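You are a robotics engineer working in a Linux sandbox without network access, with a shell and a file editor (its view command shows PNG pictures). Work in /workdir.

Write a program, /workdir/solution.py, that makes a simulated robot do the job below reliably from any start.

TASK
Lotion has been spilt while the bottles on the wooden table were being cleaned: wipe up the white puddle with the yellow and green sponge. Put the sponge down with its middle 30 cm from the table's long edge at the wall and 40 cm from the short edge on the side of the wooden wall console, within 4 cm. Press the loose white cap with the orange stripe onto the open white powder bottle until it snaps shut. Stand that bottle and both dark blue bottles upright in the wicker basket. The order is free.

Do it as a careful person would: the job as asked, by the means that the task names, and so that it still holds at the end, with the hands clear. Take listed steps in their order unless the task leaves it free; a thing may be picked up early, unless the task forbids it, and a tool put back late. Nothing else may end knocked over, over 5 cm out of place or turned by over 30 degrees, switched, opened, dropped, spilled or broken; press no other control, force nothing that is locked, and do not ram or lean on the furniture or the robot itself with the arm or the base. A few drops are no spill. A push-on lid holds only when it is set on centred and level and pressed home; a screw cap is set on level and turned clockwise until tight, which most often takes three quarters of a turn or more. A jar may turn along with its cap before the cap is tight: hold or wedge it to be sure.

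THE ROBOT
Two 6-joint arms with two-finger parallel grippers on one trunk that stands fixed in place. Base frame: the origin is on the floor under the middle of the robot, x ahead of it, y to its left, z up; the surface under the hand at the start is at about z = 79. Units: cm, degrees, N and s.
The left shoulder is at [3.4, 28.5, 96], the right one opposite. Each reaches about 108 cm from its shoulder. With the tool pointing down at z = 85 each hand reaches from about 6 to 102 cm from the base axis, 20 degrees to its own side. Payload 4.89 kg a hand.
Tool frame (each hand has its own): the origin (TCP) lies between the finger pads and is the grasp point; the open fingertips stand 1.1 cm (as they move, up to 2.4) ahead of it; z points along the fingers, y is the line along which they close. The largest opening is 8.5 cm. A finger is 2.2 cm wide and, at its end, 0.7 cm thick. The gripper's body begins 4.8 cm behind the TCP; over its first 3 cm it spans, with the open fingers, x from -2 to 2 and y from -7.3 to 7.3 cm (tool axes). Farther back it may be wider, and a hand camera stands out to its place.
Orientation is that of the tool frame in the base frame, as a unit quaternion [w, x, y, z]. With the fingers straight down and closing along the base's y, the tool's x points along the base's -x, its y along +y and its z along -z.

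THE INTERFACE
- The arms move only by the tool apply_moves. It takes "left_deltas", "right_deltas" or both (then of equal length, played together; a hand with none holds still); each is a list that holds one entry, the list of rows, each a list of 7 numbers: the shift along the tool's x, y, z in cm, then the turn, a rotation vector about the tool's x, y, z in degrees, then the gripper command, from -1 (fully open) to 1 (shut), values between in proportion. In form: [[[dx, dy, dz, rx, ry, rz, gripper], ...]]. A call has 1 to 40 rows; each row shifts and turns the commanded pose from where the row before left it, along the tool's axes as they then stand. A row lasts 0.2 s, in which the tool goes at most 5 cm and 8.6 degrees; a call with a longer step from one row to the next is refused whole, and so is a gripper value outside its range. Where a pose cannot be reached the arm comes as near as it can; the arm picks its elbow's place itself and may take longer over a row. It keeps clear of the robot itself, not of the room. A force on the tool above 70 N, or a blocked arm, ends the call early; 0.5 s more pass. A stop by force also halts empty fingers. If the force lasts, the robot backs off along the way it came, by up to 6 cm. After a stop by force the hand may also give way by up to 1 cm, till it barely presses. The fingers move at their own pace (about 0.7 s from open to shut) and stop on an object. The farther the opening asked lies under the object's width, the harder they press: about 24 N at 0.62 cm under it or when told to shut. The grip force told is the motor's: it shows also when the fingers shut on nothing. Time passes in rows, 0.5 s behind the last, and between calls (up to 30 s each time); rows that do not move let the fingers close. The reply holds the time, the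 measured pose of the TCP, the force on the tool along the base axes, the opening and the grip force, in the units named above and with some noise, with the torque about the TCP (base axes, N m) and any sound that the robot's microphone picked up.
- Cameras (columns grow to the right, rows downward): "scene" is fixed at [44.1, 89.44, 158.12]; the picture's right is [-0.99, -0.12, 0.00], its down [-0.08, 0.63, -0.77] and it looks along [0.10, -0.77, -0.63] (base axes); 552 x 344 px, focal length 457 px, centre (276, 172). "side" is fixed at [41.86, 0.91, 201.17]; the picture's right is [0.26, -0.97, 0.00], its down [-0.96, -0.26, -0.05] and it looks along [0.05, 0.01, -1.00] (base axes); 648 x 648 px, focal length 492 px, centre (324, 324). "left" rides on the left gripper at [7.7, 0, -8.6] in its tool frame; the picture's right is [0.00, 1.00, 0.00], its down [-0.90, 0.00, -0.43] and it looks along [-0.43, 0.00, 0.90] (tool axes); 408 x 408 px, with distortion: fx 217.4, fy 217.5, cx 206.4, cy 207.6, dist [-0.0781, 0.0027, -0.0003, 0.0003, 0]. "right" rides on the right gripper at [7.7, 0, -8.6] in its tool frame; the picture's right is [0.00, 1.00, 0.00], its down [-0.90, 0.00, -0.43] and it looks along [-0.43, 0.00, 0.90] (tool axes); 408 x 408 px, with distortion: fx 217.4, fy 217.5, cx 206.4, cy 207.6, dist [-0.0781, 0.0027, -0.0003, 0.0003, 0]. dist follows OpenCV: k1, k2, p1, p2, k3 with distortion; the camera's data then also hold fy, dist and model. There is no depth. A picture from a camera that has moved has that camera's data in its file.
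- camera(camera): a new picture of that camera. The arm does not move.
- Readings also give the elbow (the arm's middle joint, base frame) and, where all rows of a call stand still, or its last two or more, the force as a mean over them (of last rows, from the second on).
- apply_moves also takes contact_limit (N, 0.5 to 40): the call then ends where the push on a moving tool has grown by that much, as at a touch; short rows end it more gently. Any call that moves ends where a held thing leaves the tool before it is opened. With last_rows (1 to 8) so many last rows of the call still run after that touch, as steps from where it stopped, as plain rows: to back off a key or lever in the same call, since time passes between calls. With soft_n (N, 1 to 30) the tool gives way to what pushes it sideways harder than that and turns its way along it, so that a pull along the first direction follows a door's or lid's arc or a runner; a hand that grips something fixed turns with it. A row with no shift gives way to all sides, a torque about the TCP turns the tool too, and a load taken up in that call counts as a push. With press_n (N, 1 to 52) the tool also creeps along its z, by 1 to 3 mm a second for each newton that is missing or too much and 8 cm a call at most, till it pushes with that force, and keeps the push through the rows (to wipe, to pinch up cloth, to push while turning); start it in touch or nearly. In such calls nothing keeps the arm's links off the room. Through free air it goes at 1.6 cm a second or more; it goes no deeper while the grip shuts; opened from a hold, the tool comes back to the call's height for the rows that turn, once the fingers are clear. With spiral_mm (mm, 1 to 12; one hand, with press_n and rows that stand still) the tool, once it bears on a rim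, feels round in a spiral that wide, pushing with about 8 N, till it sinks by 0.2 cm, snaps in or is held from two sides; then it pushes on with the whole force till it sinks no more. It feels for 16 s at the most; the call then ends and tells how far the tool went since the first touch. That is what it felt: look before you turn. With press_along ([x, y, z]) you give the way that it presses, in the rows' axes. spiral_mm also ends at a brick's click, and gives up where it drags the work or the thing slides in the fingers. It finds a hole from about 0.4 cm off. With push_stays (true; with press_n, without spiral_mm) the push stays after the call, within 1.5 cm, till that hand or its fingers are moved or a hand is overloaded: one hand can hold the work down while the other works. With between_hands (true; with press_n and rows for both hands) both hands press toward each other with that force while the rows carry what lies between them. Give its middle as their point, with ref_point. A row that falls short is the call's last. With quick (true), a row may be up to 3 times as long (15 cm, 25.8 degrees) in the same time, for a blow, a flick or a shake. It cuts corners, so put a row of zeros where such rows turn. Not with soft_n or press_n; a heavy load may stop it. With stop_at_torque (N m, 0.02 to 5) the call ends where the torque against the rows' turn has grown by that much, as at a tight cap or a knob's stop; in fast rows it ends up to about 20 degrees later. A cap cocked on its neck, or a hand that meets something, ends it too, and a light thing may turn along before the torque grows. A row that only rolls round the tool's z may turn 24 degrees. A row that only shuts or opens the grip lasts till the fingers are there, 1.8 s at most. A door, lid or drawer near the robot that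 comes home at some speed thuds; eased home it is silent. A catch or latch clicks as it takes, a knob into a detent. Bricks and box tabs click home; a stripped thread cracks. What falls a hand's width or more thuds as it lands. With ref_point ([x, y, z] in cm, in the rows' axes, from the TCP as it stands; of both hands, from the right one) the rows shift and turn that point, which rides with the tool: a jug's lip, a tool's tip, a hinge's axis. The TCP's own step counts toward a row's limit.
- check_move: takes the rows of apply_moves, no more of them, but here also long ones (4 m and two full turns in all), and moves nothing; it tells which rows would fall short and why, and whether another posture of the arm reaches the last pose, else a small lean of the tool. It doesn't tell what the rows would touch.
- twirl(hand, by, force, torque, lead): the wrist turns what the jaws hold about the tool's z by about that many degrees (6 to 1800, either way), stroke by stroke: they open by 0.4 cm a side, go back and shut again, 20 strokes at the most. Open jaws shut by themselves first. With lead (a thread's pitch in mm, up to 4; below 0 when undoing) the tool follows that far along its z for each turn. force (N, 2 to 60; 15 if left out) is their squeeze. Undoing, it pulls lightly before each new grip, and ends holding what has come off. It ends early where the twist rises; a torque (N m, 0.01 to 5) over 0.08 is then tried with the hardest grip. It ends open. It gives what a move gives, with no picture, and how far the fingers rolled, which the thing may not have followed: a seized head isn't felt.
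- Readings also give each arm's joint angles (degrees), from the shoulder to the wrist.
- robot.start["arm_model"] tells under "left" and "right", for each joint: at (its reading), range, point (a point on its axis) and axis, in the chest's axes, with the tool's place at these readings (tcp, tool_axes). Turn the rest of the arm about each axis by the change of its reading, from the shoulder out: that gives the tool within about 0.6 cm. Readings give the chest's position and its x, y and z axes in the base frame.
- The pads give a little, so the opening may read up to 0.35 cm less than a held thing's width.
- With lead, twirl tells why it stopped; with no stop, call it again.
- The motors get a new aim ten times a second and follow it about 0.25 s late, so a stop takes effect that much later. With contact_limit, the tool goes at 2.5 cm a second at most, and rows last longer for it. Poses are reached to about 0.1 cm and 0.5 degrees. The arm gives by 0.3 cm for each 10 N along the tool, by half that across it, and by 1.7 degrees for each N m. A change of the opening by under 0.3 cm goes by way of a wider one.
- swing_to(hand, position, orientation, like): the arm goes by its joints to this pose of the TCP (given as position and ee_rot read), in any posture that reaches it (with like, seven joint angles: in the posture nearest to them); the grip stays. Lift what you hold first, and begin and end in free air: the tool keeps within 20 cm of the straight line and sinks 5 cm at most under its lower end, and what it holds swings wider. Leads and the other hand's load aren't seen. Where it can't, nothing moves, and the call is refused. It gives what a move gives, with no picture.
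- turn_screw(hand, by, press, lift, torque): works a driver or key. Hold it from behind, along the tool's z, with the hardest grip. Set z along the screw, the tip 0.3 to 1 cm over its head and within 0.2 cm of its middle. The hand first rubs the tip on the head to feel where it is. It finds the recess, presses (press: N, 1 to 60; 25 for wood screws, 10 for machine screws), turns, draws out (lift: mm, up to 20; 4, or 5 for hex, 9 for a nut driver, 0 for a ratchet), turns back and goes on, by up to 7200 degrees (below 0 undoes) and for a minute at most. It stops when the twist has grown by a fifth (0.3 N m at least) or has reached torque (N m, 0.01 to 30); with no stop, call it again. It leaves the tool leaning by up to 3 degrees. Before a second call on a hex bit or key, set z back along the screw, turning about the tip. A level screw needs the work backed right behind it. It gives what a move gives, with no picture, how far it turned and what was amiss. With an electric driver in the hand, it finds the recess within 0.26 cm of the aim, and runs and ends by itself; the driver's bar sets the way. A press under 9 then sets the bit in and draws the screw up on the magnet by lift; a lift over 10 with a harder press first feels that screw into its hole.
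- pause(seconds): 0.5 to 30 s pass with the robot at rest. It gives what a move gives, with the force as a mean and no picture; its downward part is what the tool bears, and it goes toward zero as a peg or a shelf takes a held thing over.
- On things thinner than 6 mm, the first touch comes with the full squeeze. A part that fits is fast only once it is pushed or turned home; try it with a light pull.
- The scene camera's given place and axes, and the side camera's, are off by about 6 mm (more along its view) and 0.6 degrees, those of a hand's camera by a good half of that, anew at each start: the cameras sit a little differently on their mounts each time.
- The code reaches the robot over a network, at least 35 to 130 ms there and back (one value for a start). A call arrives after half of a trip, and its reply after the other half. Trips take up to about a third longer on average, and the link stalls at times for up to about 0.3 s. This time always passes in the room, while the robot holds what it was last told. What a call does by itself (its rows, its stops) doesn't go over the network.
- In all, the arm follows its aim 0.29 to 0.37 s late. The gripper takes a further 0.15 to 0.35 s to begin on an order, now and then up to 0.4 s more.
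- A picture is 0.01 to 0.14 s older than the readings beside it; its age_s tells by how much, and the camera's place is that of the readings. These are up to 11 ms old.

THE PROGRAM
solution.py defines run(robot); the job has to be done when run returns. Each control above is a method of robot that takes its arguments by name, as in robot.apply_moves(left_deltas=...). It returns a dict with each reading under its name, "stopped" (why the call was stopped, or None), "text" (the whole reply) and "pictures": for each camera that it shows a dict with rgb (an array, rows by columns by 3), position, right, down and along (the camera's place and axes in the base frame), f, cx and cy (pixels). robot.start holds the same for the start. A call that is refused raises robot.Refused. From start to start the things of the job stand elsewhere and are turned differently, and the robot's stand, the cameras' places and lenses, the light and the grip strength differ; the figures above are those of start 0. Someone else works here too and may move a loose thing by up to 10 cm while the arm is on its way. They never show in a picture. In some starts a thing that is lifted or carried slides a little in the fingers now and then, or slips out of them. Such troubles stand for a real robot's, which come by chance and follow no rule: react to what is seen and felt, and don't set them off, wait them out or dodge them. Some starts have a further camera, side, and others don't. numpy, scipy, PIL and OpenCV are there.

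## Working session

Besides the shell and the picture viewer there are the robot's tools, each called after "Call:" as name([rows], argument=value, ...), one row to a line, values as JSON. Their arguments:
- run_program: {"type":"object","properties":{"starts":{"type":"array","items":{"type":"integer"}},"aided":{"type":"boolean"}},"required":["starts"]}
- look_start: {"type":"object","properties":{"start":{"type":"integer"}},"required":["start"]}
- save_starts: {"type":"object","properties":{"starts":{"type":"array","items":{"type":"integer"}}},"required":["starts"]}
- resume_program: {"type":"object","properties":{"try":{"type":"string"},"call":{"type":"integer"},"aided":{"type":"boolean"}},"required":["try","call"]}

Start 0 reads:
time: 0.0
left_position: [52.62, 19.32, 116.55]
left_ee_rot: [0.0, 0.0, 1.0, 0.0]
left_force: [0.3, -0.2, 0.2]
left_wrist_torque: [-0.02, 0.02, 0.0]
left_finger_gap: 8.53
left_grip_force: 0.0
left_joint angles: [10.9, 1.3, 0.0, 85.4, 86.7, 90.0, 10.9]
left_elbow: [6.72, 40.79, 138.36]
right_position: [49.91, -25.5, 116.19]
right_ee_rot: [0.0, 0.0, 1.0, 0.0]
right_force: [-0.6, 0.1, -0.8]
right_wrist_torque: [0.0, 0.01, -0.01]
right_finger_gap: 8.51
right_grip_force: 0.0
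right_joint angles: [4.0, -5.7, 0.0, 92.6, 86.9, 90.0, 4.0]
right_elbow: [1.73, -41.75, 138.29]
chest position: [-0.0, -0.01, 95.99]
chest axes: [[1.0, -0.0002, 0.0], [0.0002, 1.0, 0.0], [0.0, 0.0, 1.0]]
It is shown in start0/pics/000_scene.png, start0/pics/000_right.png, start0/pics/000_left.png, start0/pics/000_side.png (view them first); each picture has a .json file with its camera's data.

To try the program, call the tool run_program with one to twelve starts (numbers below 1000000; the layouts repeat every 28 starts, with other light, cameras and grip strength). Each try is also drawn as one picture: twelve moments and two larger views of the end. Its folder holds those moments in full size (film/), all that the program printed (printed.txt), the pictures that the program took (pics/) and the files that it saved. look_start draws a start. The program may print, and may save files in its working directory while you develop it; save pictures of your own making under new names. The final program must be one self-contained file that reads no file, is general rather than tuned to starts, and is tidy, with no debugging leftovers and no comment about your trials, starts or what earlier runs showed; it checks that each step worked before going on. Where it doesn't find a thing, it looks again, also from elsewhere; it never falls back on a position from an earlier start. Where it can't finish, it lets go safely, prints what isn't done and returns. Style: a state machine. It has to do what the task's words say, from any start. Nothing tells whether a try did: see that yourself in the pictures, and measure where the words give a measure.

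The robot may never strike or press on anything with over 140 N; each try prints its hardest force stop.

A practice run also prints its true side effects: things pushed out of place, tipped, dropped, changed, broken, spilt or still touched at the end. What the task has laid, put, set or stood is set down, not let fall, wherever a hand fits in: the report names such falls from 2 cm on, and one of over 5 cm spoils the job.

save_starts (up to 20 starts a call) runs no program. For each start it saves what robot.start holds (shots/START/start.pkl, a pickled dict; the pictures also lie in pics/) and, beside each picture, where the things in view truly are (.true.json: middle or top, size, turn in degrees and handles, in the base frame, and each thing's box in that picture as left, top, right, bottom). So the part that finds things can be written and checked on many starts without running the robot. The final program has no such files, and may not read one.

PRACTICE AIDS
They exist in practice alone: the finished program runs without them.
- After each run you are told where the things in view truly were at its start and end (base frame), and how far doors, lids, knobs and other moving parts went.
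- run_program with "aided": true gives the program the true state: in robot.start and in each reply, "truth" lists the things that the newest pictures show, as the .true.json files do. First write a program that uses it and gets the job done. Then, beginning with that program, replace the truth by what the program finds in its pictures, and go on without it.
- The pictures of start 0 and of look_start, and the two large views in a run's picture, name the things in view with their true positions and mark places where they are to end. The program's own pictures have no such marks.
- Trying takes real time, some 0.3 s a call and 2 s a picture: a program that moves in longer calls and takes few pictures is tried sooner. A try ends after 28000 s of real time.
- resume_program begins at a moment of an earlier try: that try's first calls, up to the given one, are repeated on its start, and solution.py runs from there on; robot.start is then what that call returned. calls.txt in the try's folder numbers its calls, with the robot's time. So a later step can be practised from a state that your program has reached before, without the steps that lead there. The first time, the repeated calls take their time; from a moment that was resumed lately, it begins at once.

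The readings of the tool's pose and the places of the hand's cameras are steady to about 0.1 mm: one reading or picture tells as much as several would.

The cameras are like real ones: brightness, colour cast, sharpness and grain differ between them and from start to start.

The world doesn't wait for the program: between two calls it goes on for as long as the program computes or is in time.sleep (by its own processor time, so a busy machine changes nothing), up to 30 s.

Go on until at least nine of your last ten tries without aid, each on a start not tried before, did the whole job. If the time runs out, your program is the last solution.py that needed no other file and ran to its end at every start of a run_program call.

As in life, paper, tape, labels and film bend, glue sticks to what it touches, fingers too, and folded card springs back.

```bash
cd /workdir; ls -laR . | head -50; cat start0/pics/*.json; nproc; free -g; python3 -V; pip list 2>/dev/null
```

```text
.:
total 16
drwxr-xr-x  4 agent agent 4096 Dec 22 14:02 .
drwxr-xr-x 22 root  root  4096 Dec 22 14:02 ..
drwxr-xr-x  2 agent agent 4096 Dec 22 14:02 pics
drwxr-xr-x  3 agent agent 4096 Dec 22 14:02 start0

./pics:
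total 8
drwxr-xr-x 2 agent agent 4096 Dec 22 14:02 .
drwxr-xr-x 4 agent agent 4096 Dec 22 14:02 ..

./start0:
total 12
drwxr-xr-x 3 agent agent 4096 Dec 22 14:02 .
drwxr-xr-x 4 agent agent 4096 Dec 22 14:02 ..
drwxr-xr-x 2 agent agent 4096 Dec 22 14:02 pics

./start0/pics:
total 1288
drwxr-xr-x 2 agent agent   4096 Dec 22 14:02 .
drwxr-xr-x 3 agent agent   4096 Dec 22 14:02 ..
-rw-r--r-- 1 agent agent    269 Jan  1  1970 000_left.json
-rw-r--r-- 1 agent agent 224768 Jan  1  1970 000_left.png
-rw-r--r-- 1 agent agent    273 Jan  1  1970 000_right.json
-rw-r--r-- 1 agent agent 214578 Jan  1  1970 000_right.png
-rw-r--r-- 1 agent agent    196 Jan  1  1970 000_scene.json
-rw-r--r-- 1 agent agent 266646 Jan  1  1970 000_scene.png
-rw-r--r-- 1 agent agent    194 Jan  1  1970 000_side.json
-rw-r--r-- 1 agent agent 581234 Jan  1  1970 000_side.png
{"position": [44.96, 19.33, 125.24], "right": [0.0005, 1.0, 0.0003], "down": [0.9026, -0.0006, 0.4304], "along": [0.4304, 0.0, -0.9026], "f": 217.4, "cx": 206.4, "cy": 207.6, "fy": 217.5, "dist": [-0.0781, 0.0027, -0.0003, 0.0003, 0], "model": "radial", "age_s": 0.084}{"position": [42.27, -25.42, 124.83], "right": [0.0004, 1.0, 0.0007], "down": [0.9026, -0.0007, 0.4305], "along": [0.4305, 0.0005, -0.9026], "f": 217.4, "cx": 206.4, "cy": 207.6, "fy": 217.5, "dist": [-0.0781, 0.0027, -0.0003, 0.0003, 0], "model": "radial", "age_s": 0.093}{"position": [44.1, 89.44, 158.12], "right": [-0.9924, -0.1234, 0.0], "down": [-0.0783, 0.6299, -0.7727], "along": [0.0954, -0.7668, -0.6348], "f": 456.8, "cx": 276.0, "cy": 172.0, "age_s": 0.081}{"position": [41.86, 0.91, 201.17], "right": [0.2585, -0.966, 0.0], "down": [-0.9649, -0.2582, -0.0479], "along": [0.0463, 0.0124, -0.9989], "f": 491.9, "cx": 324.0, "cy": 324.0, "age_s": 0.098}2
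               total        used        free      shared  buff/cache   available
Mem:               3           0           3           0           0           3
Swap:              0           0           0
Python 3.13.15
```

View /workdir/start0/pics/000_scene.png

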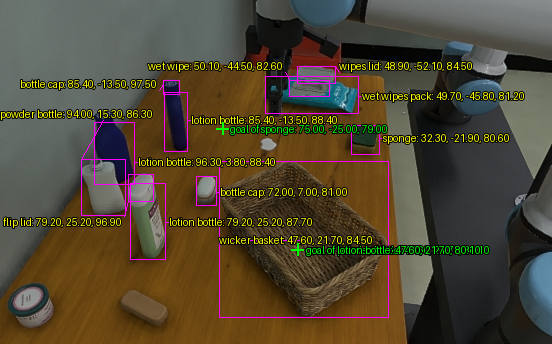

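View /workdir/start0/pics/000_side.png

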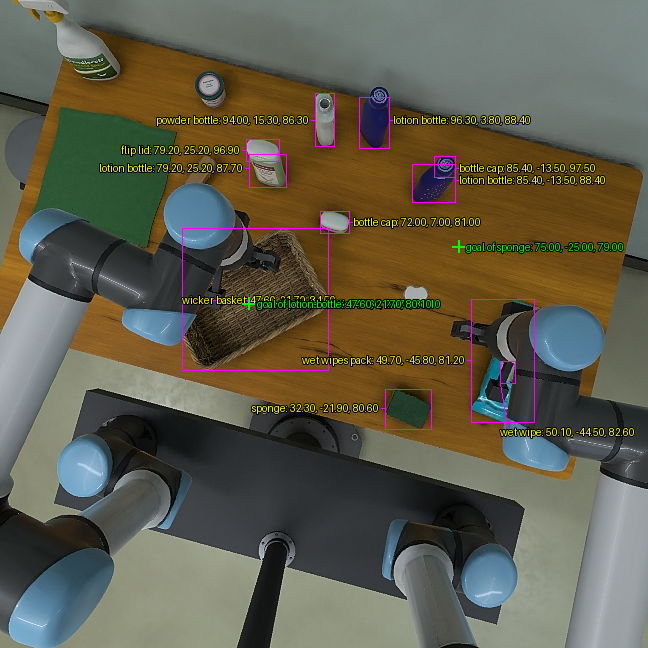

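View /workdir/start0/pics/000_left.png

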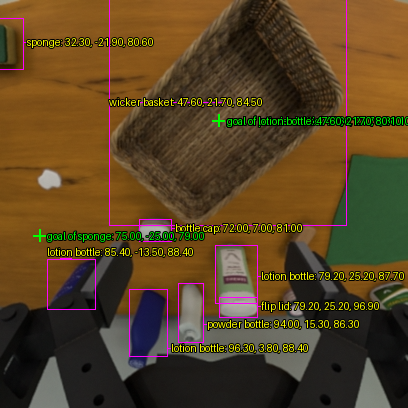

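View /workdir/start0/pics/000_right.png

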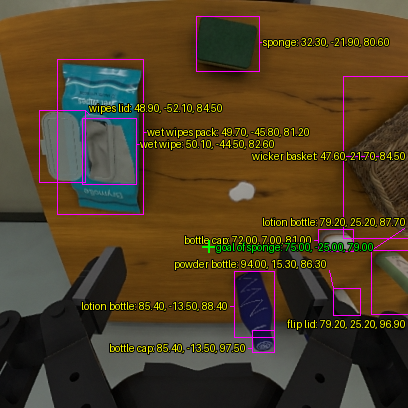

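Call:
save_starts(starts=[0,1,2,3,4,5,6,7,8,9,10,11,12,13,14,15,16,17,18,19])

```text
shots/0: start.pkl, pics/000_scene.true.json, pics/000_right.true.json, pics/000_left.true.json, pics/000_side.true.json
shots/1: start.pkl, pics/000_scene.true.json, pics/000_right.true.json, pics/000_left.true.json, pics/000_side.true.json
shots/2: start.pkl, pics/000_scene.true.json, pics/000_right.true.json, pics/000_left.true.json, pics/000_side.true.json
shots/3: start.pkl, pics/000_scene.true.json, pics/000_right.true.json, pics/000_left.true.json, pics/000_side.true.json
shots/4: start.pkl, pics/000_scene.true.json, pics/000_right.true.json, pics/000_left.true.json, pics/000_side.true.json
shots/5: start.pkl, pics/000_scene.true.json, pics/000_right.true.json, pics/000_left.true.json, pics/000_side.true.json
shots/6: start.pkl, pics/000_scene.true.json, pics/000_right.true.json, pics/000_left.true.json, pics/000_side.true.json
shots/7: start.pkl, pics/000_scene.true.json, pics/000_right.true.json, pics/000_left.true.json, pics/000_side.true.json
shots/8: start.pkl, pics/000_scene.true.json, pics/000_right.true.json, pics/000_left.true.json, pics/000_side.true.json
shots/9: start.pkl, pics/000_scene.true.json, pics/000_right.true.json, pics/000_left.true.json, pics/000_side.true.json
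shots/10: start.pkl, pics/000_scene.true.json, pics/000_right.true.json, pics/000_left.true.json, pics/000_side.true.json
shots/11: start.pkl, pics/000_scene.true.json, pics/000_right.true.json, pics/000_left.true.json, pics/000_side.true.json
shots/12: start.pkl, pics/000_scene.true.json, pics/000_right.true.json, pics/000_left.true.json, pics/000_side.true.json
shots/13: start.pkl, pics/000_scene.true.json, pics/000_right.true.json, pics/000_left.true.json, pics/000_side.true.json
shots/14: start.pkl, pics/000_scene.true.json, pics/000_right.true.json, pics/000_left.true.json, pics/000_side.true.json
shots/15: start.pkl, pics/000_scene.true.json, pics/000_right.true.json, pics/000_left.true.json, pics/000_side.true.json
shots/16: start.pkl, pics/000_scene.true.json, pics/000_right.true.json, pics/000_left.true.json, pics/000_side.true.json
shots/17: start.pkl, pics/000_scene.true.json, pics/000_right.true.json, pics/000_left.true.json, pics/000_side.true.json
shots/18: start.pkl, pics/000_scene.true.json, pics/000_right.true.json, pics/000_left.true.json, pics/000_side.true.json
shots/19: start.pkl, pics/000_scene.true.json, pics/000_right.true.json, pics/000_left.true.json, pics/000_side.true.json
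```

Call:
save_starts(starts=[20,21,22,23,24,25,26,27,28,29,30,31,32,33,34,35,36,37,38,39])

```text
shots/20: start.pkl, pics/000_scene.true.json, pics/000_right.true.json, pics/000_left.true.json, pics/000_side.true.json
shots/21: start.pkl, pics/000_scene.true.json, pics/000_right.true.json, pics/000_left.true.json, pics/000_side.true.json
shots/22: start.pkl, pics/000_scene.true.json, pics/000_right.true.json, pics/000_left.true.json, pics/000_side.true.json
shots/23: start.pkl, pics/000_scene.true.json, pics/000_right.true.json, pics/000_left.true.json, pics/000_side.true.json
shots/24: start.pkl, pics/000_scene.true.json, pics/000_right.true.json, pics/000_left.true.json, pics/000_side.true.json
shots/25: start.pkl, pics/000_scene.true.json, pics/000_right.true.json, pics/000_left.true.json, pics/000_side.true.json
shots/26: start.pkl, pics/000_scene.true.json, pics/000_right.true.json, pics/000_left.true.json, pics/000_side.true.json
shots/27: start.pkl, pics/000_scene.true.json, pics/000_right.true.json, pics/000_left.true.json, pics/000_side.true.json
shots/28: start.pkl, pics/000_scene.true.json, pics/000_right.true.json, pics/000_left.true.json, pics/000_side.true.json
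shots/29: start.pkl, pics/000_scene.true.json, pics/000_right.true.json, pics/000_left.true.json, pics/000_side.true.json
shots/30: start.pkl, pics/000_scene.true.json, pics/000_right.true.json, pics/000_left.true.json, pics/000_side.true.json
shots/31: start.pkl, pics/000_scene.true.json, pics/000_right.true.json, pics/000_left.true.json, pics/000_side.true.json
shots/32: start.pkl, pics/000_scene.true.json, pics/000_right.true.json, pics/000_left.true.json, pics/000_side.true.json
shots/33: start.pkl, pics/000_scene.true.json, pics/000_right.true.json, pics/000_left.true.json, pics/000_side.true.json
shots/34: start.pkl, pics/000_scene.true.json, pics/000_right.true.json, pics/000_left.true.json, pics/000_side.true.json
shots/35: start.pkl, pics/000_scene.true.json, pics/000_right.true.json, pics/000_left.true.json, pics/000_side.true.json
shots/36: start.pkl, pics/000_scene.true.json, pics/000_right.true.json, pics/000_left.true.json, pics/000_side.true.json
shots/37: start.pkl, pics/000_scene.true.json, pics/000_right.true.json, pics/000_left.true.json, pics/000_side.true.json
shots/38: start.pkl, pics/000_scene.true.json, pics/000_right.true.json, pics/000_left.true.json, pics/000_side.true.json
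shots/39: start.pkl, pics/000_scene.true.json, pics/000_right.true.json, pics/000_left.true.json, pics/000_side.true.json
```

```bash
cd /workdir; cat shots/0/pics/000_side.true.json; echo; python3 -c "
import pickle
s=pickle.load(open('shots/0/start.pkl','rb'))
for k,v in s.items():
    if k=='pictures':
        for c,p in v.items(): print(c,{a:(b if a!='rgb' else b.shape) for a,b in p.items()})
    else: print(k,':',v)
"
```

```text
{"time_s": 0.0, "things": [{"name": "sponge", "centre": [32.3, -21.9, 80.6], "corners": [[36.0, -18.0, 80.7], [30.0, -17.0, 79.3], [28.6, -25.9, 79.3], [34.6, -26.8, 79.3]], "top_z": 82.2, "box": [385, 389, 431, 429]}, {"name": "wooden table", "top": [65.0, 10.0, 79.0], "size": [146.0, 76.0], "yaw": -90.0}, {"name": "powder bottle", "centre": [94.0, 15.3, 86.3], "size": [7.3, 4.2, 14.7], "yaw": 23.0, "tilt": 0, "foot_top_z": [79.0, 93.7], "box": [315, 93, 334, 146]}, {"name": "wicker basket", "centre": [47.6, 21.7, 84.5], "size": [34.0, 22.0, 11.0], "yaw": 133.0, "tilt": 0, "foot_top_z": [79.0, 90.0], "box": [182, 228, 328, 370]}, {"name": "lotion bottle", "centre": [96.3, 3.8, 88.4], "size": [7.7, 4.4, 18.8], "yaw": 50.0, "tilt": 0, "foot_top_z": [79.0, 97.8], "box": [359, 97, 389, 148]}, {"name": "lotion bottle", "centre": [85.4, -13.5, 88.4], "size": [7.7, 4.4, 18.8], "yaw": -64.0, "tilt": 0, "foot_top_z": [79.0, 97.8], "box": [412, 164, 455, 202]}, {"name": "flip lid", "centre": [79.2, 25.2, 96.9], "handles": [[77.1, 25.2, 97.3]], "moves": "turns", "axis": [0.0, 1.0, 0.0], "pivot": [81.2, 25.2, 96.2], "now": -0.0, "shut_open": [0.0, 150.0], "box": [246, 139, 279, 161]}, {"name": "wet wipe", "centre": [50.1, -44.5, 82.6], "corners": [[56.6, -39.7, 82.7], [45.4, -40.7, 83.1], [44.2, -47.3, 83.2], [55.1, -48.3, 83.9]], "top_z": 83.9, "own_corners":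 [[44.1, -41.8, 81.6], [56.2, -43.3, 81.6], [56.6, -39.7, 82.7], [45.4, -40.7, 83.1]], "lies_open": 0.47, "box": [500, 361, 515, 383]}, {"name": "lotion bottle", "centre": [79.2, 25.2, 87.7], "size": [7.4, 3.9, 17.4], "yaw": -90.0, "tilt": 0, "foot_top_z": [79.0, 96.4], "box": [249, 154, 286, 187]}, {"name": "wet wipes pack", "centre": [49.7, -45.8, 81.2], "size": [29.2, 14.0, 4.4], "yaw": -7.0, "tilt": 0, "foot_top_z": [79.0, 83.4], "box": [471, 299, 534, 422]}, {"name": "wipes lid", "centre": [48.9, -52.1, 84.5], "handles": [[48.5, -55.3, 85.5]], "moves": "turns", "axis": [0.99, -0.12, 0.0], "pivot": [49.3, -48.9, 83.6], "now": 163.2, "shut_open": [0.0, 172.0]}, {"name": "bottle cap", "centre": [85.4, -13.5, 97.5], "size": [4.1, 4.0, 2.2], "yaw": -64.0, "tilt": 0, "foot_top_z": [96.4, 98.6], "box": [434, 156, 455, 177]}, {"name": "bottle cap", "centre": [72.0, 7.0, 81.0], "size": [7.0, 4.1, 4.1], "yaw": -90.0, "tilt": 0, "foot_top_z": [79.0, 83.1], "box": [320, 211, 349, 233]}]}
stopped : None
text : time: 0.0
left_position: [52.62, 19.32, 116.55]
left_ee_rot: [0.0, 0.0, 1.0, 0.0]
left_force: [0.3, -0.2, 0.2]
left_wrist_torque: [-0.02, 0.02, 0.0]
left_finger_gap: 8.53
left_grip_force: 0.0
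left_joint angles: [10.9, 1.3, 0.0, 85.4, 86.7, 90.0, 10.9]
left_elbow: [6.72, 40.79, 138.36]
right_position: [49.91, -25.5, 116.19]
right_ee_rot: [0.0, 0.0, 1.0, 0.0]
right_force: [-0.6, 0.1, -0.8]
right_wrist_torque: [0.0, 0.01, -0.01]
right_finger_gap: 8.51
right_grip_force: 0.0
right_joint angles: [4.0, -5.7, 0.0, 92.6, 86.9, 90.0, 4.0]
right_elbow: [1.73, -41.75, 138.29]
chest position: [-0.0, -0.01, 95.99]
chest axes: [[1.0, -0.0002, 0.0], [0.0002, 1.0, 0.0], [0.0, 0.0, 1.0]]
time : 0.0
left_position : [52.62, 19.32, 116.55]
left_ee_rot : [0.0, 0.0, 1.0, 0.0]
left_force : [0.3, -0.2, 0.2]
left_wrist_torque : [-0.02, 0.02, 0.0]
left_finger_gap : 8.53
left_grip_force : 0.0
left_joint angles : [10.9, 1.3, 0.0, 85.4, 86.7, 90.0, 10.9]
left_elbow : [6.72, 40.79, 138.36]
right_position : [49.91, -25.5, 116.19]
right_ee_rot : [0.0, 0.0, 1.0, 0.0]
right_force : [-0.6, 0.1, -0.8]
right_wrist_torque : [0.0, 0.01, -0.01]
right_finger_gap : 8.51
right_grip_force : 0.0
right_joint angles : [4.0, -5.7, 0.0, 92.6, 86.9, 90.0, 4.0]
right_elbow : [1.73, -41.75, 138.29]
chest position : [-0.0, -0.01, 95.99]
chest axes : [[1.0, -0.0002, 0.0], [0.0002, 1.0, 0.0], [0.0, 0.0, 1.0]]
scene {'position': array([ 44.1 ,  89.44, 158.12]), 'right': array([-0.9924, -0.1234,  0.    ]), 'down': array([-0.0783,  0.6299, -0.7727]), 'along': array([ 0.0954, -0.7668, -0.6348]), 'f': 456.8, 'cx': 276.0, 'cy': 172.0, 'age_s': 0.081, 'rgb': (344, 552, 3)}
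right {'position': array([ 42.27, -25.42, 124.83]), 'right': array([4.e-04, 1.e+00, 7.e-04]), 'down': array([ 9.026e-01, -7.000e-04,  4.305e-01]), 'along': array([ 4.305e-01,  5.000e-04, -9.026e-01]), 'f': 217.4, 'cx': 206.4, 'cy': 207.6, 'fy': 217.5, 'dist': array([-0.0781,  0.0027, -0.0003,  0.0003,  0.    ]), 'model': 'radial', 'age_s': 0.093, 'rgb': (408, 408, 3)}
left {'position': array([ 44.96,  19.33, 125.24]), 'right': array([5.e-04, 1.e+00, 3.e-04]), 'down': array([ 9.026e-01, -6.000e-04,  4.304e-01]), 'along': array([ 0.4304,  0.    , -0.9026]), 'f': 217.4, 'cx': 206.4, 'cy': 207.6, 'fy': 217.5, 'dist': array([-0.0781,  0.0027, -0.0003,  0.0003,  0.    ]), 'model': 'radial', 'age_s': 0.084, 'rgb': (408, 408, 3)}
side {'position': array([ 41.86,   0.91, 201.17]), 'right': array([ 0.2585, -0.966 ,  0.    ]), 'down': array([-0.9649, -0.2582, -0.0479]), 'along': array([ 0.0463,  0.0124, -0.9989]), 'f': 491.9, 'cx': 324.0, 'cy': 324.0, 'age_s': 0.098, 'rgb': (648, 648, 3)}
arm_model : {'left': {'at': [10.95, 1.26, 0.0, 85.44, 86.7, 90.0, 10.93], 'range': [[-170.0, 170.0], [-95.0, 112.0], [0.0, 0.0], [2.0, 164.0], [-66.0, 273.0], [-170.0, 170.0], [-175.0, 175.0]], 'point': [[6.0, 42.0, 0.0], [3.38, 28.45, 0.0], [3.38, 28.45, 0.0], [6.79, 41.13, 42.49], [45.21, 33.7, 44.75], [42.8, 21.23, 44.75], [52.61, 19.34, 34.75]], 'axis': [[0.0, 0.0, -1.0], [0.1899, 0.9818, 0.0], [0.0, 0.0, 0.0], [0.1899, 0.9818, 0.0], [-0.1899, -0.9818, 0.0], [0.9818, -0.1899, 0.0], [0.0001, 0.0001, 1.0]], 'slides': [False, False, False, False, False, False, False], 'tcp': [52.61, 19.33, 20.54], 'tool_axes': [[-1.0, 0.0002, 0.0001], [0.0002, 1.0, -0.0001], [-0.0001, -0.0001, -1.0]]}, 'right': {'at': [3.99, -5.65, 0.0, 92.6, 86.94, 90.0, 4.0], 'range': [[-170.0, 170.0], [-95.0, 112.0], [0.0, 0.0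], [2.0, 164.0], [-66.0, 273.0], [-170.0, 170.0], [-175.0, 175.0]], 'point': [[6.0, -42.0, 0.0], [5.04, -28.23, 0.0], [5.04, -28.23, 0.0], [1.77, -41.59, 42.29], [40.82, -38.87, 44.38], [39.94, -26.2, 44.38], [49.92, -25.51, 34.38]], 'axis': [[0.0, 0.0, 1.0], [-0.0695, 0.9976, 0.0], [0.0, 0.0, 0.0], [-0.0695, 0.9976, 0.0], [0.0695, -0.9976, 0.0], [-0.9976, -0.0695, 0.0], [0.0, 0.0, -1.0]], 'slides': [False, False, False, False, False, False, False], 'tcp': [49.92, -25.5, 20.18], 'tool_axes': [[-1.0, 0.0002, 0.0], [0.0002, 1.0, 0.0], [0.0, 0.0, -1.0]]}}
```

```bash
cd /workdir; mkdir -p dev; cat > dev/common.py <<'E'
import pickle, json, glob, os, numpy as np
def load(s): return pickle.load(open(f'/workdir/shots/{s}/start.pkl','rb'))
def truth(s):
    out=[];seen=set()
    for f in sorted(glob.glob(f'/workdir/shots/{s}/pics/*.true.json')):
        for t in json.load(open(f))['things']:
            k=(t['name'],tuple(t.get('centre',t.get('top'))))
            if k not in seen: seen.add(k); out.append(t)
    return out
E
python3 -c "
import sys; sys.path.insert(0,'dev')
from common import *
for s in range(30):
    st=load(s)
    print('---',s,list(st['pictures']),st['left_position'],st['right_position'],np.round(st['pictures']['scene']['position']),st['pictures']['scene']['f'], st['pictures']['scene']['rgb'].shape)
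    r=[]
    for t in sorted(truth(s),key=lambda t:t['name']):
        if t['name'] in('wet wipe','wipes lid','flip lid'): continue
        c=t.get('centre',t.get('top'))
        if t['name']=='bottle cap' and c[2]>90: continue
        r.append('%s %s %s %s'%(t['name'].split()[0][:4],' '.join('%g'%x for x in c),t.get('size','') if s<3 else t.get('size',[0,0,0])[-1],t.get('yaw','')))
    print(' | '.join(r))
"
```

```text
--- 0 ['scene', 'right', 'left', 'side'] [52.62, 19.32, 116.55] [49.91, -25.5, 116.19] [ 44.  89. 158.] 456.8 (344, 552, 3)
bott 72 7 81 [7.0, 4.1, 4.1] -90.0 | loti 96.3 3.8 88.4 [7.7, 4.4, 18.8] 50.0 | loti 85.4 -13.5 88.4 [7.7, 4.4, 18.8] -64.0 | loti 79.2 25.2 87.7 [7.4, 3.9, 17.4] -90.0 | powd 94 15.3 86.3 [7.3, 4.2, 14.7] 23.0 | spon 32.3 -21.9 80.6   | wet 49.7 -45.8 81.2 [29.2, 14.0, 4.4] -7.0 | wick 47.6 21.7 84.5 [34.0, 22.0, 11.0] 133.0 | wood 65 10 79 [146.0, 76.0] -90.0
--- 1 ['scene', 'right', 'left', 'side'] [55.45, 21.67, 115.51] [51.47, -22.2, 121.61] [ 95. -52. 174.] 300.7 (344, 552, 3)
bott 77 7 81 [7.0, 4.1, 4.1] -90.0 | loti 99 -3.5 88.4 [7.7, 4.4, 18.8] 123.0 | loti 92.3 -29 88.4 [7.7, 4.4, 18.8] -123.0 | powd 94.6 33.6 86.3 [7.3, 4.2, 14.7] 20.0 | spon 39.8 -26.3 80.6   | wick 46.2 12 84.5 [34.0, 22.0, 11.0] -8.0 | wood 70 10 79 [146.0, 76.0] -90.0
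--- 2 ['scene', 'right', 'left', 'side'] [45.25, 14.22, 120.62] [57.09, -35.71, 114.8] [ 76. 100. 178.] 472.6 (344, 552, 3)
loti 81.2 9.1 88.4 [7.7, 4.4, 18.8] -66.0 | loti 87.7 -26.7 88.4 [7.7, 4.4, 18.8] 131.0 | powd 74.7 -3.3 86.3 [7.3, 4.2, 14.7] 113.0 | spon 30.6 -13.7 80.6   | wet 44.7 -45.8 81.2 [29.2, 14.0, 4.4] -7.0 | wick 40 12.3 84.5 [34.0, 22.0, 11.0] -25.0 | wood 60 10 79 [146.0, 76.0] -90.0
--- 3 ['scene', 'right', 'left', 'side'] [64.54, 38.01, 112.57] [38.34, -6.19, 121.2] [ 89. 125. 170.] 472.6 (344, 552, 3)
bott 67 12 81 4.1 -90.0 | face 91 50 81.5 4.9 -60.0 | lid 91 50 83.8 1.0 -60.0 | loti 96.1 34.4 88.4 18.8 -76.0 | loti 95 -14.7 88.4 18.8 -161.0 | loti 83.5 38.8 87.7 17.4 -90.0 | nail 70 47 80.7 3.4 -20.0 | powd 92.8 21.3 86.3 14.7 26.0 | spon 36.7 7.1 80.6 0  | wick 34.9 33.8 84.5 11.0 101.0 | wood 60 15 79 76.0 -90.0
--- 4 ['scene', 'right', 'left', 'side'] [52.07, 20.79, 116.92] [50.46, -24.43, 122.34] [  92. -104.  174.] 472.6 (344, 552, 3)
bott 72 7 81 4.1 -90.0 | loti 102.1 6.4 88.4 18.8 -90.0 | loti 87.3 -22.2 88.4 18.8 47.0 | powd 99.9 -11.1 86.3 14.7 179.0 | spon 41.5 -25.8 80.6 0  | wick 46.6 10.5 84.5 11.0 -168.0 | wood 65 10 79 76.0 -90.0
--- 5 ['scene', 'right', 'left', 'side'] [53.4, 17.03, 115.97] [49.65, -26.04, 120.62] [ 70.  82. 159.] 472.6 (344, 552, 3)
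bott 72 12 81 4.1 -90.0 | loti 75.2 1.2 88.4 18.8 6.0 | loti 94.5 -33.6 88.4 18.8 159.0 | loti 88.5 18.6 87.7 17.4 -90.0 | powd 96.4 6.5 86.3 14.7 100.0 | spon 40.3 -17.6 80.6 0  | wet 49.7 -40.8 81.2 4.4 -7.0 | wick 45.8 17.3 84.5 11.0 -117.0 | wood 65 15 79 76.0 -90.0
--- 6 ['scene', 'right', 'left', 'side'] [44.07, 17.58, 123.18] [49.02, -27.14, 121.86] [ 92.  62. 168.] 449.3 (344, 552, 3)
loti 79.6 -8.7 88.4 18.8 -126.0 | loti 87.3 1.4 88.4 18.8 123.0 | powd 93 -7.2 86.3 14.7 -9.0 | spon 39.4 -13.9 80.6 0  | wick 47.4 31.2 84.5 11.0 12.0 | wood 65 10 79 76.0 -90.0
--- 7 ['scene', 'right', 'left', 'side'] [45.31, 14.07, 123.36] [44.56, -16.28, 122.61] [ 25. -73. 161.] 448.2 (344, 552, 3)
loti 91.3 6.6 88.4 18.8 164.0 | loti 96.6 -29.4 88.4 18.8 -60.0 | powd 80.4 13.9 86.3 14.7 56.0 | spon 43.3 -18 80.6 0  | wick 39.9 17 84.5 11.0 135.0 | wood 60 10 79 76.0 -90.0
--- 8 ['scene', 'right', 'left', 'side'] [56.16, 23.55, 117.3] [51.61, -21.9, 117.81] [ 89. 121. 171.] 472.6 (344, 552, 3)
bott 67 12 81 4.1 -90.0 | loti 78.1 -3.1 88.4 18.8 -7.0 | loti 89.1 -23.5 88.4 18.8 -32.0 | powd 78.5 26.8 86.3 14.7 -101.0 | spon 39.9 -15.8 80.6 0  | wet 44.7 -40.8 81.2 4.4 -7.0 | wick 41.1 32 84.5 11.0 -156.0 | wood 60 15 79 76.0 -90.0
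--- 9 ['scene', 'right', 'left', 'side'] [54.4, 13.44, 112.62] [52.98, -35.19, 112.98] [ 76. -73. 164.] 386.6 (344, 552, 3)
bott 72 12 81 4.1 -90.0 | loti 85.8 -11.6 88.4 18.8 58.0 | loti 77.5 -31.8 88.4 18.8 -57.0 | loti 88.5 23.9 87.7 17.4 -90.0 | powd 100.5 -11.2 86.3 14.7 -31.0 | spon 30.3 -13.1 80.6 0  | wet 49.7 -40.8 81.2 4.4 -7.0 | wick 34.5 16.1 84.5 11.0 85.0 | wood 65 15 79 76.0 -90.0
--- 10 ['scene', 'right', 'left', 'side'] [45.58, 13.07, 119.11] [58.55, -31.23, 113.05] [ 17.  75. 146.] 435.7 (344, 552, 3)
loti 92 9.9 88.4 18.8 73.0 | loti 75.3 -14.8 88.4 18.8 73.0 | powd 63.2 11.1 86.3 14.7 -141.0 | spon 32.6 -23.7 80.6 0  | wet 49.7 -45.8 81.2 4.4 -7.0 | wick 37.6 11.9 84.5 11.0 -85.0 | wood 65 10 79 76.0 -90.0
--- 11 ['scene', 'right', 'left', 'side'] [57.23, 26.03, 117.51] [51.54, -22.03, 113.84] [ 60.  82. 156.] 472.6 (344, 552, 3)
bott 72 7 81 4.1 -90.0 | loti 84 22.2 88.4 18.8 -47.0 | loti 89.9 -10.6 88.4 18.8 46.0 | nail 75 42 80.7 3.4 -20.0 | powd 88.6 0.2 86.3 14.7 167.0 | spon 29.9 -18.5 80.6 0  | wet 49.7 -45.8 81.2 4.4 -7.0 | wick 45.3 15.3 84.5 11.0 106.0 | wood 65 10 79 76.0 -90.0
--- 12 ['scene', 'right', 'left', 'side'] [53.99, 15.1, 114.52] [47.72, -29.44, 118.42] [  53. -106.  185.] 472.6 (344, 552, 3)
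bott 67 7 81 4.1 -90.0 | loti 68.2 -1.8 88.4 18.8 -180.0 | loti 96.4 -13.6 88.4 18.8 -105.0 | loti 83.5 15.6 87.7 17.4 -90.0 | powd 85 -7.5 86.3 14.7 -142.0 | spon 37.1 -28 80.6 0  | wet 44.7 -45.8 81.2 4.4 -7.0 | wick 35.2 0.4 84.5 11.0 95.0 | wood 60 10 79 76.0 -90.0
--- 13 ['scene', 'right', 'left', 'side'] [51.59, 21.91, 118.8] [53.29, -27.43, 115.79] [ 37. 119. 170.] 472.6 (344, 552, 3)
bott 67 7 81 4.1 -90.0 | loti 95.7 0.8 88.4 18.8 -85.0 | loti 82.3 -15.9 88.4 18.8 -71.0 | loti 83.5 22.1 87.7 17.4 -90.0 | powd 75.7 -4.2 86.3 14.7 170.0 | spon 38.4 -14.1 80.6 0  | wet 44.7 -45.8 81.2 4.4 -7.0 | wick 38.2 30.1 84.5 11.0 -96.0 | wood 60 10 79 76.0 -90.0
--- 14 ['scene', 'right', 'left', 'side'] [55.78, 26.64, 117.02] [49.48, -26.3, 113.55] [ 61. -58. 174.] 407.8 (344, 552, 3)
loti 91 2.3 88.4 18.8 -36.0 | loti 81.6 -30.6 88.4 18.8 99.0 | loti 89.3 20.2 87.7 17.4 -90.0 | nail 70 37 80.7 3.4 -20.0 | powd 79.8 25.5 86.3 14.7 -119.0 | spon 35.4 -23.3 80.6 0  | wet 44.7 -50.8 81.2 4.4 -7.0 | wick 46.9 8.6 84.5 11.0 88.0 | wood 60 5 79 76.0 -90.0
--- 15 ['scene', 'right', 'left', 'side'] [51.13, 22.96, 118.21] [57.52, -28.84, 115.36] [ 69.  71. 184.] 431.4 (344, 552, 3)
loti 83.3 5.5 88.4 18.8 -58.0 | loti 102.1 -31 88.4 18.8 74.0 | powd 85.1 -8.2 86.3 14.7 149.0 | spon 44 -19.6 80.6 0  | wet 49.7 -45.8 81.2 4.4 -7.0 | wick 44 32.2 84.5 11.0 165.0 | wood 65 10 79 76.0 -90.0
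--- 16 ['scene', 'right', 'left', 'side'] [60.27, 28.62, 113.49] [53.81, -15.68, 115.97] [ 44. 117. 171.] 472.6 (344, 552, 3)
bott 77 7 81 4.1 -90.0 | loti 101.1 11.6 88.4 18.8 27.0 | loti 83.7 -9.6 88.4 18.8 54.0 | loti 93.5 34.4 87.7 17.4 -90.0 | nail 80 42 80.7 3.4 -20.0 | powd 86 20.8 86.3 14.7 -145.0 | spon 52.7 -27 80.6 0  | wick 45.6 22.5 84.5 11.0 32.0 | wood 70 10 79 76.0 -90.0
--- 17 ['scene', 'right', 'left', 'side'] [45.52, 13.33, 120.6] [58.42, -24.51, 116.82] [ 39. 109. 178.] 472.6 (344, 552, 3)
loti 97.4 7.7 88.4 18.8 43.0 | loti 98.2 -2.5 88.4 18.8 1.0 | powd 76.4 -1.7 86.3 14.7 -161.0 | spon 45.2 -21.6 80.6 0  | wet 49.7 -45.8 81.2 4.4 -7.0 | wick 36.3 18.6 84.5 11.0 -76.0 | wood 65 10 79 76.0 -90.0
--- 18 ['scene', 'right', 'left', 'side'] [52.48, 36.65, 122.65] [45.21, -14.38, 119.29] [ 83. -65. 146.] 356.6 (344, 552, 3)
loti 85.8 8.8 88.4 18.8 124.0 | loti 83.6 -4 88.4 18.8 13.0 | powd 90.4 34.4 86.3 14.7 -49.0 | spon 51.3 -13.7 80.6 0  | wick 48.5 22.9 84.5 11.0 60.0 | wood 70 15 79 76.0 -90.0
--- 19 ['scene', 'right', 'left', 'side'] [50.11, 25.11, 117.12] [52.05, -20.82, 117.14] [ 89.  78. 172.] 445.1 (344, 552, 3)
loti 103.6 -9.3 88.4 18.8 -16.0 | loti 85.6 16.1 88.4 18.8 166.0 | powd 96.6 3.6 86.3 14.7 -29.0 | spon 54.8 10.6 80.6 0  | wet 54.7 -40.8 81.2 4.4 -7.0 | wick 50.9 38.6 84.5 11.0 9.0 | wood 70 15 79 76.0 -90.0
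--- 20 ['scene', 'right', 'left', 'side'] [52.27, 20.22, 116.16] [49.91, -25.52, 117.37] [ 85.  73. 167.] 442.9 (344, 552, 3)
loti 92.8 9.1 88.4 18.8 91.0 | loti 90.7 -28 88.4 18.8 -147.0 | loti 86.3 20.2 87.7 17.4 -90.0 | powd 95.5 -12.9 86.3 14.7 22.0 | spon 48.5 -18.8 80.6 0  | wet 54.7 -50.8 81.2 4.4 -7.0 | wick 41.5 25.8 84.5 11.0 -87.0 | wood 70 5 79 76.0 -90.0
--- 21 ['scene', 'right', 'left', 'side'] [48.68, 27.8, 119.01] [53.21, -17.55, 117.54] [ 88. 103. 175.] 472.6 (344, 552, 3)
loti 81.9 4.6 88.4 18.8 -143.0 | loti 85.5 -7.9 88.4 18.8 161.0 | powd 76.1 17.9 86.3 14.7 159.0 | spon 37.8 -10.3 80.6 0  | wick 47.8 27.4 84.5 11.0 -154.0 | wood 65 10 79 76.0 -90.0
--- 22 ['scene', 'right', 'left', 'side'] [47.98, 28.99, 116.59] [52.99, -18.32, 119.2] [ 92. -60. 178.] 268.0 (344, 552, 3)
loti 81.9 16.8 88.4 18.8 98.0 | loti 90.9 -39.6 88.4 18.8 151.0 | powd 83 30 86.3 14.7 -161.0 | spon 42.1 -22.4 80.6 0  | wet 49.7 -40.8 81.2 4.4 -7.0 | wick 41.7 32 84.5 11.0 157.0 | wood 65 15 79 76.0 -90.0
--- 23 ['scene', 'right', 'left', 'side'] [47.98, 28.96, 117.59] [46.55, -9.07, 115.69] [ 15.  92. 163.] 330.9 (344, 552, 3)
bott 67 7 81 4.1 -90.0 | loti 79.1 11 88.4 18.8 70.0 | loti 76.5 -2.2 88.4 18.8 65.0 | nail 70 42 80.7 3.4 -20.0 | powd 71.9 22.1 86.3 14.7 18.0 | spon 36.2 -4.4 80.6 0  | wick 28.6 48.3 84.5 11.0 90.0 | wood 60 10 79 76.0 -90.0
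--- 24 ['scene', 'right', 'left', 'side'] [46.87, 7.32, 117.74] [48.93, -33.83, 113.1] [ 78.  72. 155.] 472.4 (344, 552, 3)
bott 67 7 81 4.1 -90.0 | loti 86.3 -28.7 88.4 18.8 -31.0 | loti 83.4 -17.3 88.4 18.8 155.0 | powd 78.7 -3.9 86.3 14.7 26.0 | spon 43.8 -26.8 80.6 0  | wet 44.7 -45.8 81.2 4.4 -7.0 | wick 35.7 9.7 84.5 11.0 -57.0 | wood 60 10 79 76.0 -90.0
--- 25 ['scene', 'right', 'left', 'side'] [48.63, 27.86, 121.84] [52.35, -20.02, 119.77] [ 78.  71. 183.] 417.1 (344, 552, 3)
loti 88.4 -0.4 88.4 18.8 -126.0 | loti 89.1 -19.2 88.4 18.8 -149.0 | powd 100.6 28.9 86.3 14.7 -123.0 | spon 32.4 -23.2 80.6 0  | wet 49.7 -40.8 81.2 4.4 -7.0 | wick 44.7 28.6 84.5 11.0 -141.0 | wood 65 15 79 76.0 -90.0
--- 26 ['scene', 'right', 'left', 'side'] [56.74, 33.86, 119.38] [53.17, -17.76, 117.4] [ 90. -60. 157.] 353.0 (344, 552, 3)
loti 81.1 21.5 88.4 18.8 2.0 | loti 101.4 11.8 88.4 18.8 -92.0 | powd 92 20.7 86.3 14.7 121.0 | spon 36.1 -4.8 80.6 0  | wet 54.7 -40.8 81.2 4.4 -7.0 | wick 49.5 32.7 84.5 11.0 14.0 | wood 70 15 79 76.0 -90.0
--- 27 ['scene', 'right', 'left', 'side'] [53.36, 17.12, 117.47] [47.51, -29.77, 123.23] [ 35. -88. 150.] 385.1 (344, 552, 3)
bott 72 2 81 4.1 -90.0 | loti 101.9 9.6 88.4 18.8 170.0 | loti 87.3 -37.1 88.4 18.8 -135.0 | powd 85.5 -11.7 86.3 14.7 -28.0 | spon 29.6 -12.4 80.6 0  | wick 37.9 16.2 84.5 11.0 -176.0 | wood 65 5 79 76.0 -90.0
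--- 28 ['scene', 'right', 'left', 'side'] [52.95, 18.37, 117.07] [50.11, -25.15, 116.33] [ 49.  95. 150.] 472.6 (344, 552, 3)
bott 72 7 81 4.1 -90.0 | loti 96.3 3.8 88.4 18.8 50.0 | loti 85.4 -13.5 88.4 18.8 -64.0 | loti 79.2 25.2 87.7 17.4 -90.0 | powd 94 15.3 86.3 14.7 23.0 | spon 32.3 -21.9 80.6 0  | wet 49.7 -45.8 81.2 4.4 -7.0 | wick 47.6 21.7 84.5 11.0 133.0 | wood 65 10 79 76.0 -90.0
--- 29 ['scene', 'right', 'left', 'side'] [53.57, 16.53, 113.64] [50.36, -24.63, 119.84] [ 49.  85. 151.] 421.6 (344, 552, 3)
bott 77 7 81 4.1 -90.0 | loti 99 -3.5 88.4 18.8 123.0 | loti 92.3 -29 88.4 18.8 -123.0 | powd 94.6 33.6 86.3 14.7 20.0 | spon 39.8 -26.3 80.6 0  | wet 54.7 -45.8 81.2 4.4 -7.0 | wick 46.2 12 84.5 11.0 -8.0 | wood 70 10 79 76.0 -90.0
```

```bash
cd /workdir; cat > dev/mont.py <<'E'
import cv2, numpy as np
def montage(ims, cols, path, labels=None, scale=1):
    ims=[cv2.resize(i,None,fx=scale,fy=scale,interpolation=cv2.INTER_AREA if scale<1 else cv2.INTER_CUBIC) if scale!=1 else i.copy() for i in ims]
    h=max(i.shape[0] for i in ims); w=max(i.shape[1] for i in ims)
    rows=(len(ims)+cols-1)//cols
    out=np.zeros((rows*h,cols*w,3),np.uint8)
    for k,i in enumerate(ims):
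        if i.ndim==2: i=np.dstack([i]*3)
        i=np.ascontiguousarray(i)
        if labels: cv2.putText(i,str(labels[k]),(4,18),0,0.6,(255,255,0),2)
        out[k//cols*h:k//cols*h+i.shape[0],k%cols*w:k%cols*w+i.shape[1]]=i
    cv2.imwrite(path,out[...,::-1])
E
python3 -c "
import sys; sys.path.insert(0,'dev')
from common import *; from mont import *
montage([load(s)['pictures']['side']['rgb'] for s in range(0,12)],4,'dev/m1.png',list(range(12)),0.75)
montage([load(s)['pictures']['side']['rgb'] for s in range(12,28)],4,'dev/m2.png',list(range(12,28)),0.75)
montage([load(s)['pictures']['scene']['rgb'] for s in range(0,12)],3,'dev/m3.png',list(range(12)))
print([s for s in range(40) if 'side' not in load(s)['pictures']])
for s in range(40):
    p=load(s)['pictures']; print(s,np.round(p['side']['position']),p['side']['f'],p['side']['rgb'].shape,np.round(p['side']['along'],2),p['left']['f'],p['left']['rgb'].shape,p['left'].get('dist'))
"
```

```text
[]
0 [ 42.   1. 201.] 491.9 (648, 648, 3) [ 0.05  0.01 -1.  ] 217.4 (408, 408, 3) [-0.0781  0.0027 -0.0003  0.0003  0.    ]
1 [ 81.  21. 231.] 690.3 (648, 648, 3) [-0.13 -0.17 -0.98] 217.4 (408, 408, 3) [-0.0781  0.0027 -0.0003  0.0003  0.    ]
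2 [ 72. -13. 195.] 502.5 (648, 648, 3) [-0.19  0.1  -0.98] 217.4 (408, 408, 3) [-0.0781  0.0027 -0.0003  0.0003  0.    ]
3 [ 83.  18. 198.] 565.6 (648, 648, 3) [-0.21 -0.1  -0.97] 217.4 (408, 408, 3) [-0.0781  0.0027 -0.0003  0.0003  0.    ]
4 [ 82.  -6. 228.] 720.9 (648, 648, 3) [-0.18  0.01 -0.98] 217.4 (408, 408, 3) [-0.0781  0.0027 -0.0003  0.0003  0.    ]
5 [ 43. -10. 201.] 575.8 (648, 648, 3) [ 0.13  0.04 -0.99] 217.4 (408, 408, 3) [-0.0781  0.0027 -0.0003  0.0003  0.    ]
6 [ 81. -15. 224.] 710.3 (648, 648, 3) [-0.23  0.08 -0.97] 217.4 (408, 408, 3) [-0.0781  0.0027 -0.0003  0.0003  0.    ]
7 [ 86.   3. 198.] 619.3 (648, 648, 3) [-0.26 -0.07 -0.96] 217.4 (408, 408, 3) [-0.0781  0.0027 -0.0003  0.0003  0.    ]
8 [ 70.  27. 199.] 503.8 (648, 648, 3) [-0.18 -0.23 -0.96] 217.4 (408, 408, 3) [-0.0781  0.0027 -0.0003  0.0003  0.    ]
9 [ 65. -15. 198.] 478.6 (648, 648, 3) [-0.16  0.11 -0.98] 217.4 (408, 408, 3) [-0.0781  0.0027 -0.0003  0.0003  0.    ]
10 [ 72. -17. 192.] 596.1 (648, 648, 3) [-0.28  0.16 -0.95] 217.4 (408, 408, 3) [-0.0781  0.0027 -0.0003  0.0003  0.    ]
11 [ 78.   4. 229.] 754.8 (648, 648, 3) [-0.22 -0.06 -0.97] 217.4 (408, 408, 3) [-0.0781  0.0027 -0.0003  0.0003  0.    ]
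12 [ 76.   4. 228.] 813.9 (648, 648, 3) [-0.19 -0.09 -0.98] 217.4 (408, 408, 3) [-0.0781  0.0027 -0.0003  0.0003  0.    ]
13 [ 70. -12. 193.] 491.5 (648, 648, 3) [-0.24  0.13 -0.96] 217.4 (408, 408, 3) [-0.0781  0.0027 -0.0003  0.0003  0.    ]
14 [ 66.  34. 223.] 839.6 (648, 648, 3) [-0.09 -0.26 -0.96] 217.4 (408, 408, 3) [-0.0781  0.0027 -0.0003  0.0003  0.    ]
15 [ 23.  11. 199.] 555.4 (648, 648, 3) [ 0.33 -0.05 -0.94] 217.4 (408, 408, 3) [-0.0781  0.0027 -0.0003  0.0003  0.    ]
16 [ 83.   3. 234.] 761.1 (648, 648, 3) [-0.16 -0.02 -0.99] 217.4 (408, 408, 3) [-0.0781  0.0027 -0.0003  0.0003  0.    ]
17 [ 49. -13. 195.] 421.3 (648, 648, 3) [-0.04  0.11 -0.99] 217.4 (408, 408, 3) [-0.0781  0.0027 -0.0003  0.0003  0.    ]
18 [ 86.  51. 217.] 834.7 (648, 648, 3) [-0.22 -0.3  -0.93] 217.4 (408, 408, 3) [-0.0781  0.0027 -0.0003  0.0003  0.    ]
19 [ 93.  18. 232.] 890.2 (648, 648, 3) [-0.2  -0.03 -0.98] 217.4 (408, 408, 3) [-0.0781  0.0027 -0.0003  0.0003  0.    ]
20 [ 25.   1. 194.] 647.6 (648, 648, 3) [ 0.3   0.04 -0.95] 217.4 (408, 408, 3) [-0.0781  0.0027 -0.0003  0.0003  0.    ]
21 [ 74.   5. 189.] 620.3 (648, 648, 3) [-0.25 -0.05 -0.97] 217.4 (408, 408, 3) [-0.0781  0.0027 -0.0003  0.0003  0.    ]
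22 [ 38.  -5. 206.] 532.4 (648, 648, 3) [ 0.12  0.02 -0.99] 217.4 (408, 408, 3) [-0.0781  0.0027 -0.0003  0.0003  0.    ]
23 [ 82. -83. 184.] 783.2 (648, 648, 3) [-0.29  0.69 -0.66] 217.4 (408, 408, 3) [-0.0781  0.0027 -0.0003  0.0003  0.    ]
24 [ 25.  -2. 194.] 627.0 (648, 648, 3) [ 0.22  0.02 -0.97] 217.4 (408, 408, 3) [-0.0781  0.0027 -0.0003  0.0003  0.    ]
25 [ 18.  -7. 198.] 481.6 (648, 648, 3) [ 0.27  0.14 -0.95] 217.4 (408, 408, 3) [-0.0781  0.0027 -0.0003  0.0003  0.    ]
26 [ 90.  22. 191.] 565.8 (648, 648, 3) [-0.31 -0.16 -0.94] 217.4 (408, 408, 3) [-0.0781  0.0027 -0.0003  0.0003  0.    ]
27 [ 74.  -7. 197.] 479.9 (648, 648, 3) [-0.17 -0.03 -0.99] 217.4 (408, 408, 3) [-0.0781  0.0027 -0.0003  0.0003  0.    ]
28 [ 92.   5. 195.] 562.3 (648, 648, 3) [-0.33 -0.02 -0.94] 217.4 (408, 408, 3) [-0.0781  0.0027 -0.0003  0.0003  0.    ]
29 [ 50.  -6. 198.] 543.8 (648, 648, 3) [ 0.09 -0.   -1.  ] 217.4 (408, 408, 3) [-0.0781  0.0027 -0.0003  0.0003  0.    ]
30 [ 85.  -0. 193.] 651.7 (648, 648, 3) [-0.35 -0.09 -0.93] 217.4 (408, 408, 3) [-0.0781  0.0027 -0.0003  0.0003  0.    ]
31 [ 76.  -8. 197.] 503.3 (648, 648, 3) [-0.16  0.2  -0.97] 217.4 (408, 408, 3) [-0.0781  0.0027 -0.0003  0.0003  0.    ]
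32 [ 29. -24. 187.] 540.4 (648, 648, 3) [ 0.21  0.21 -0.96] 217.4 (408, 408, 3) [-0.0781  0.0027 -0.0003  0.0003  0.    ]
33 [ 93.   1. 233.] 831.0 (648, 648, 3) [-0.25 -0.07 -0.97] 217.4 (408, 408, 3) [-0.0781  0.0027 -0.0003  0.0003  0.    ]
34 [ 87.  -5. 188.] 548.7 (648, 648, 3) [-0.28  0.02 -0.96] 217.4 (408, 408, 3) [-0.0781  0.0027 -0.0003  0.0003  0.    ]
35 [ 70.  11. 201.] 489.0 (648, 648, 3) [-0.13 -0.16 -0.98] 217.4 (408, 408, 3) [-0.0781  0.0027 -0.0003  0.0003  0.    ]
36 [ 75.  16. 199.] 539.3 (648, 648, 3) [-0.23 -0.14 -0.96] 217.4 (408, 408, 3) [-0.0781  0.0027 -0.0003  0.0003  0.    ]
37 [ 92. -10. 192.] 477.1 (648, 648, 3) [-0.35  0.03 -0.93] 217.4 (408, 408, 3) [-0.0781  0.0027 -0.0003  0.0003  0.    ]
38 [ 55.  20. 195.] 572.1 (648, 648, 3) [-0.1  -0.23 -0.97] 217.4 (408, 408, 3) [-0.0781  0.0027 -0.0003  0.0003  0.    ]
39 [ 72.  -7. 230.] 772.5 (648, 648, 3) [-0.14  0.05 -0.99] 217.4 (408, 408, 3) [-0.0781  0.0027 -0.0003  0.0003  0.    ]
```

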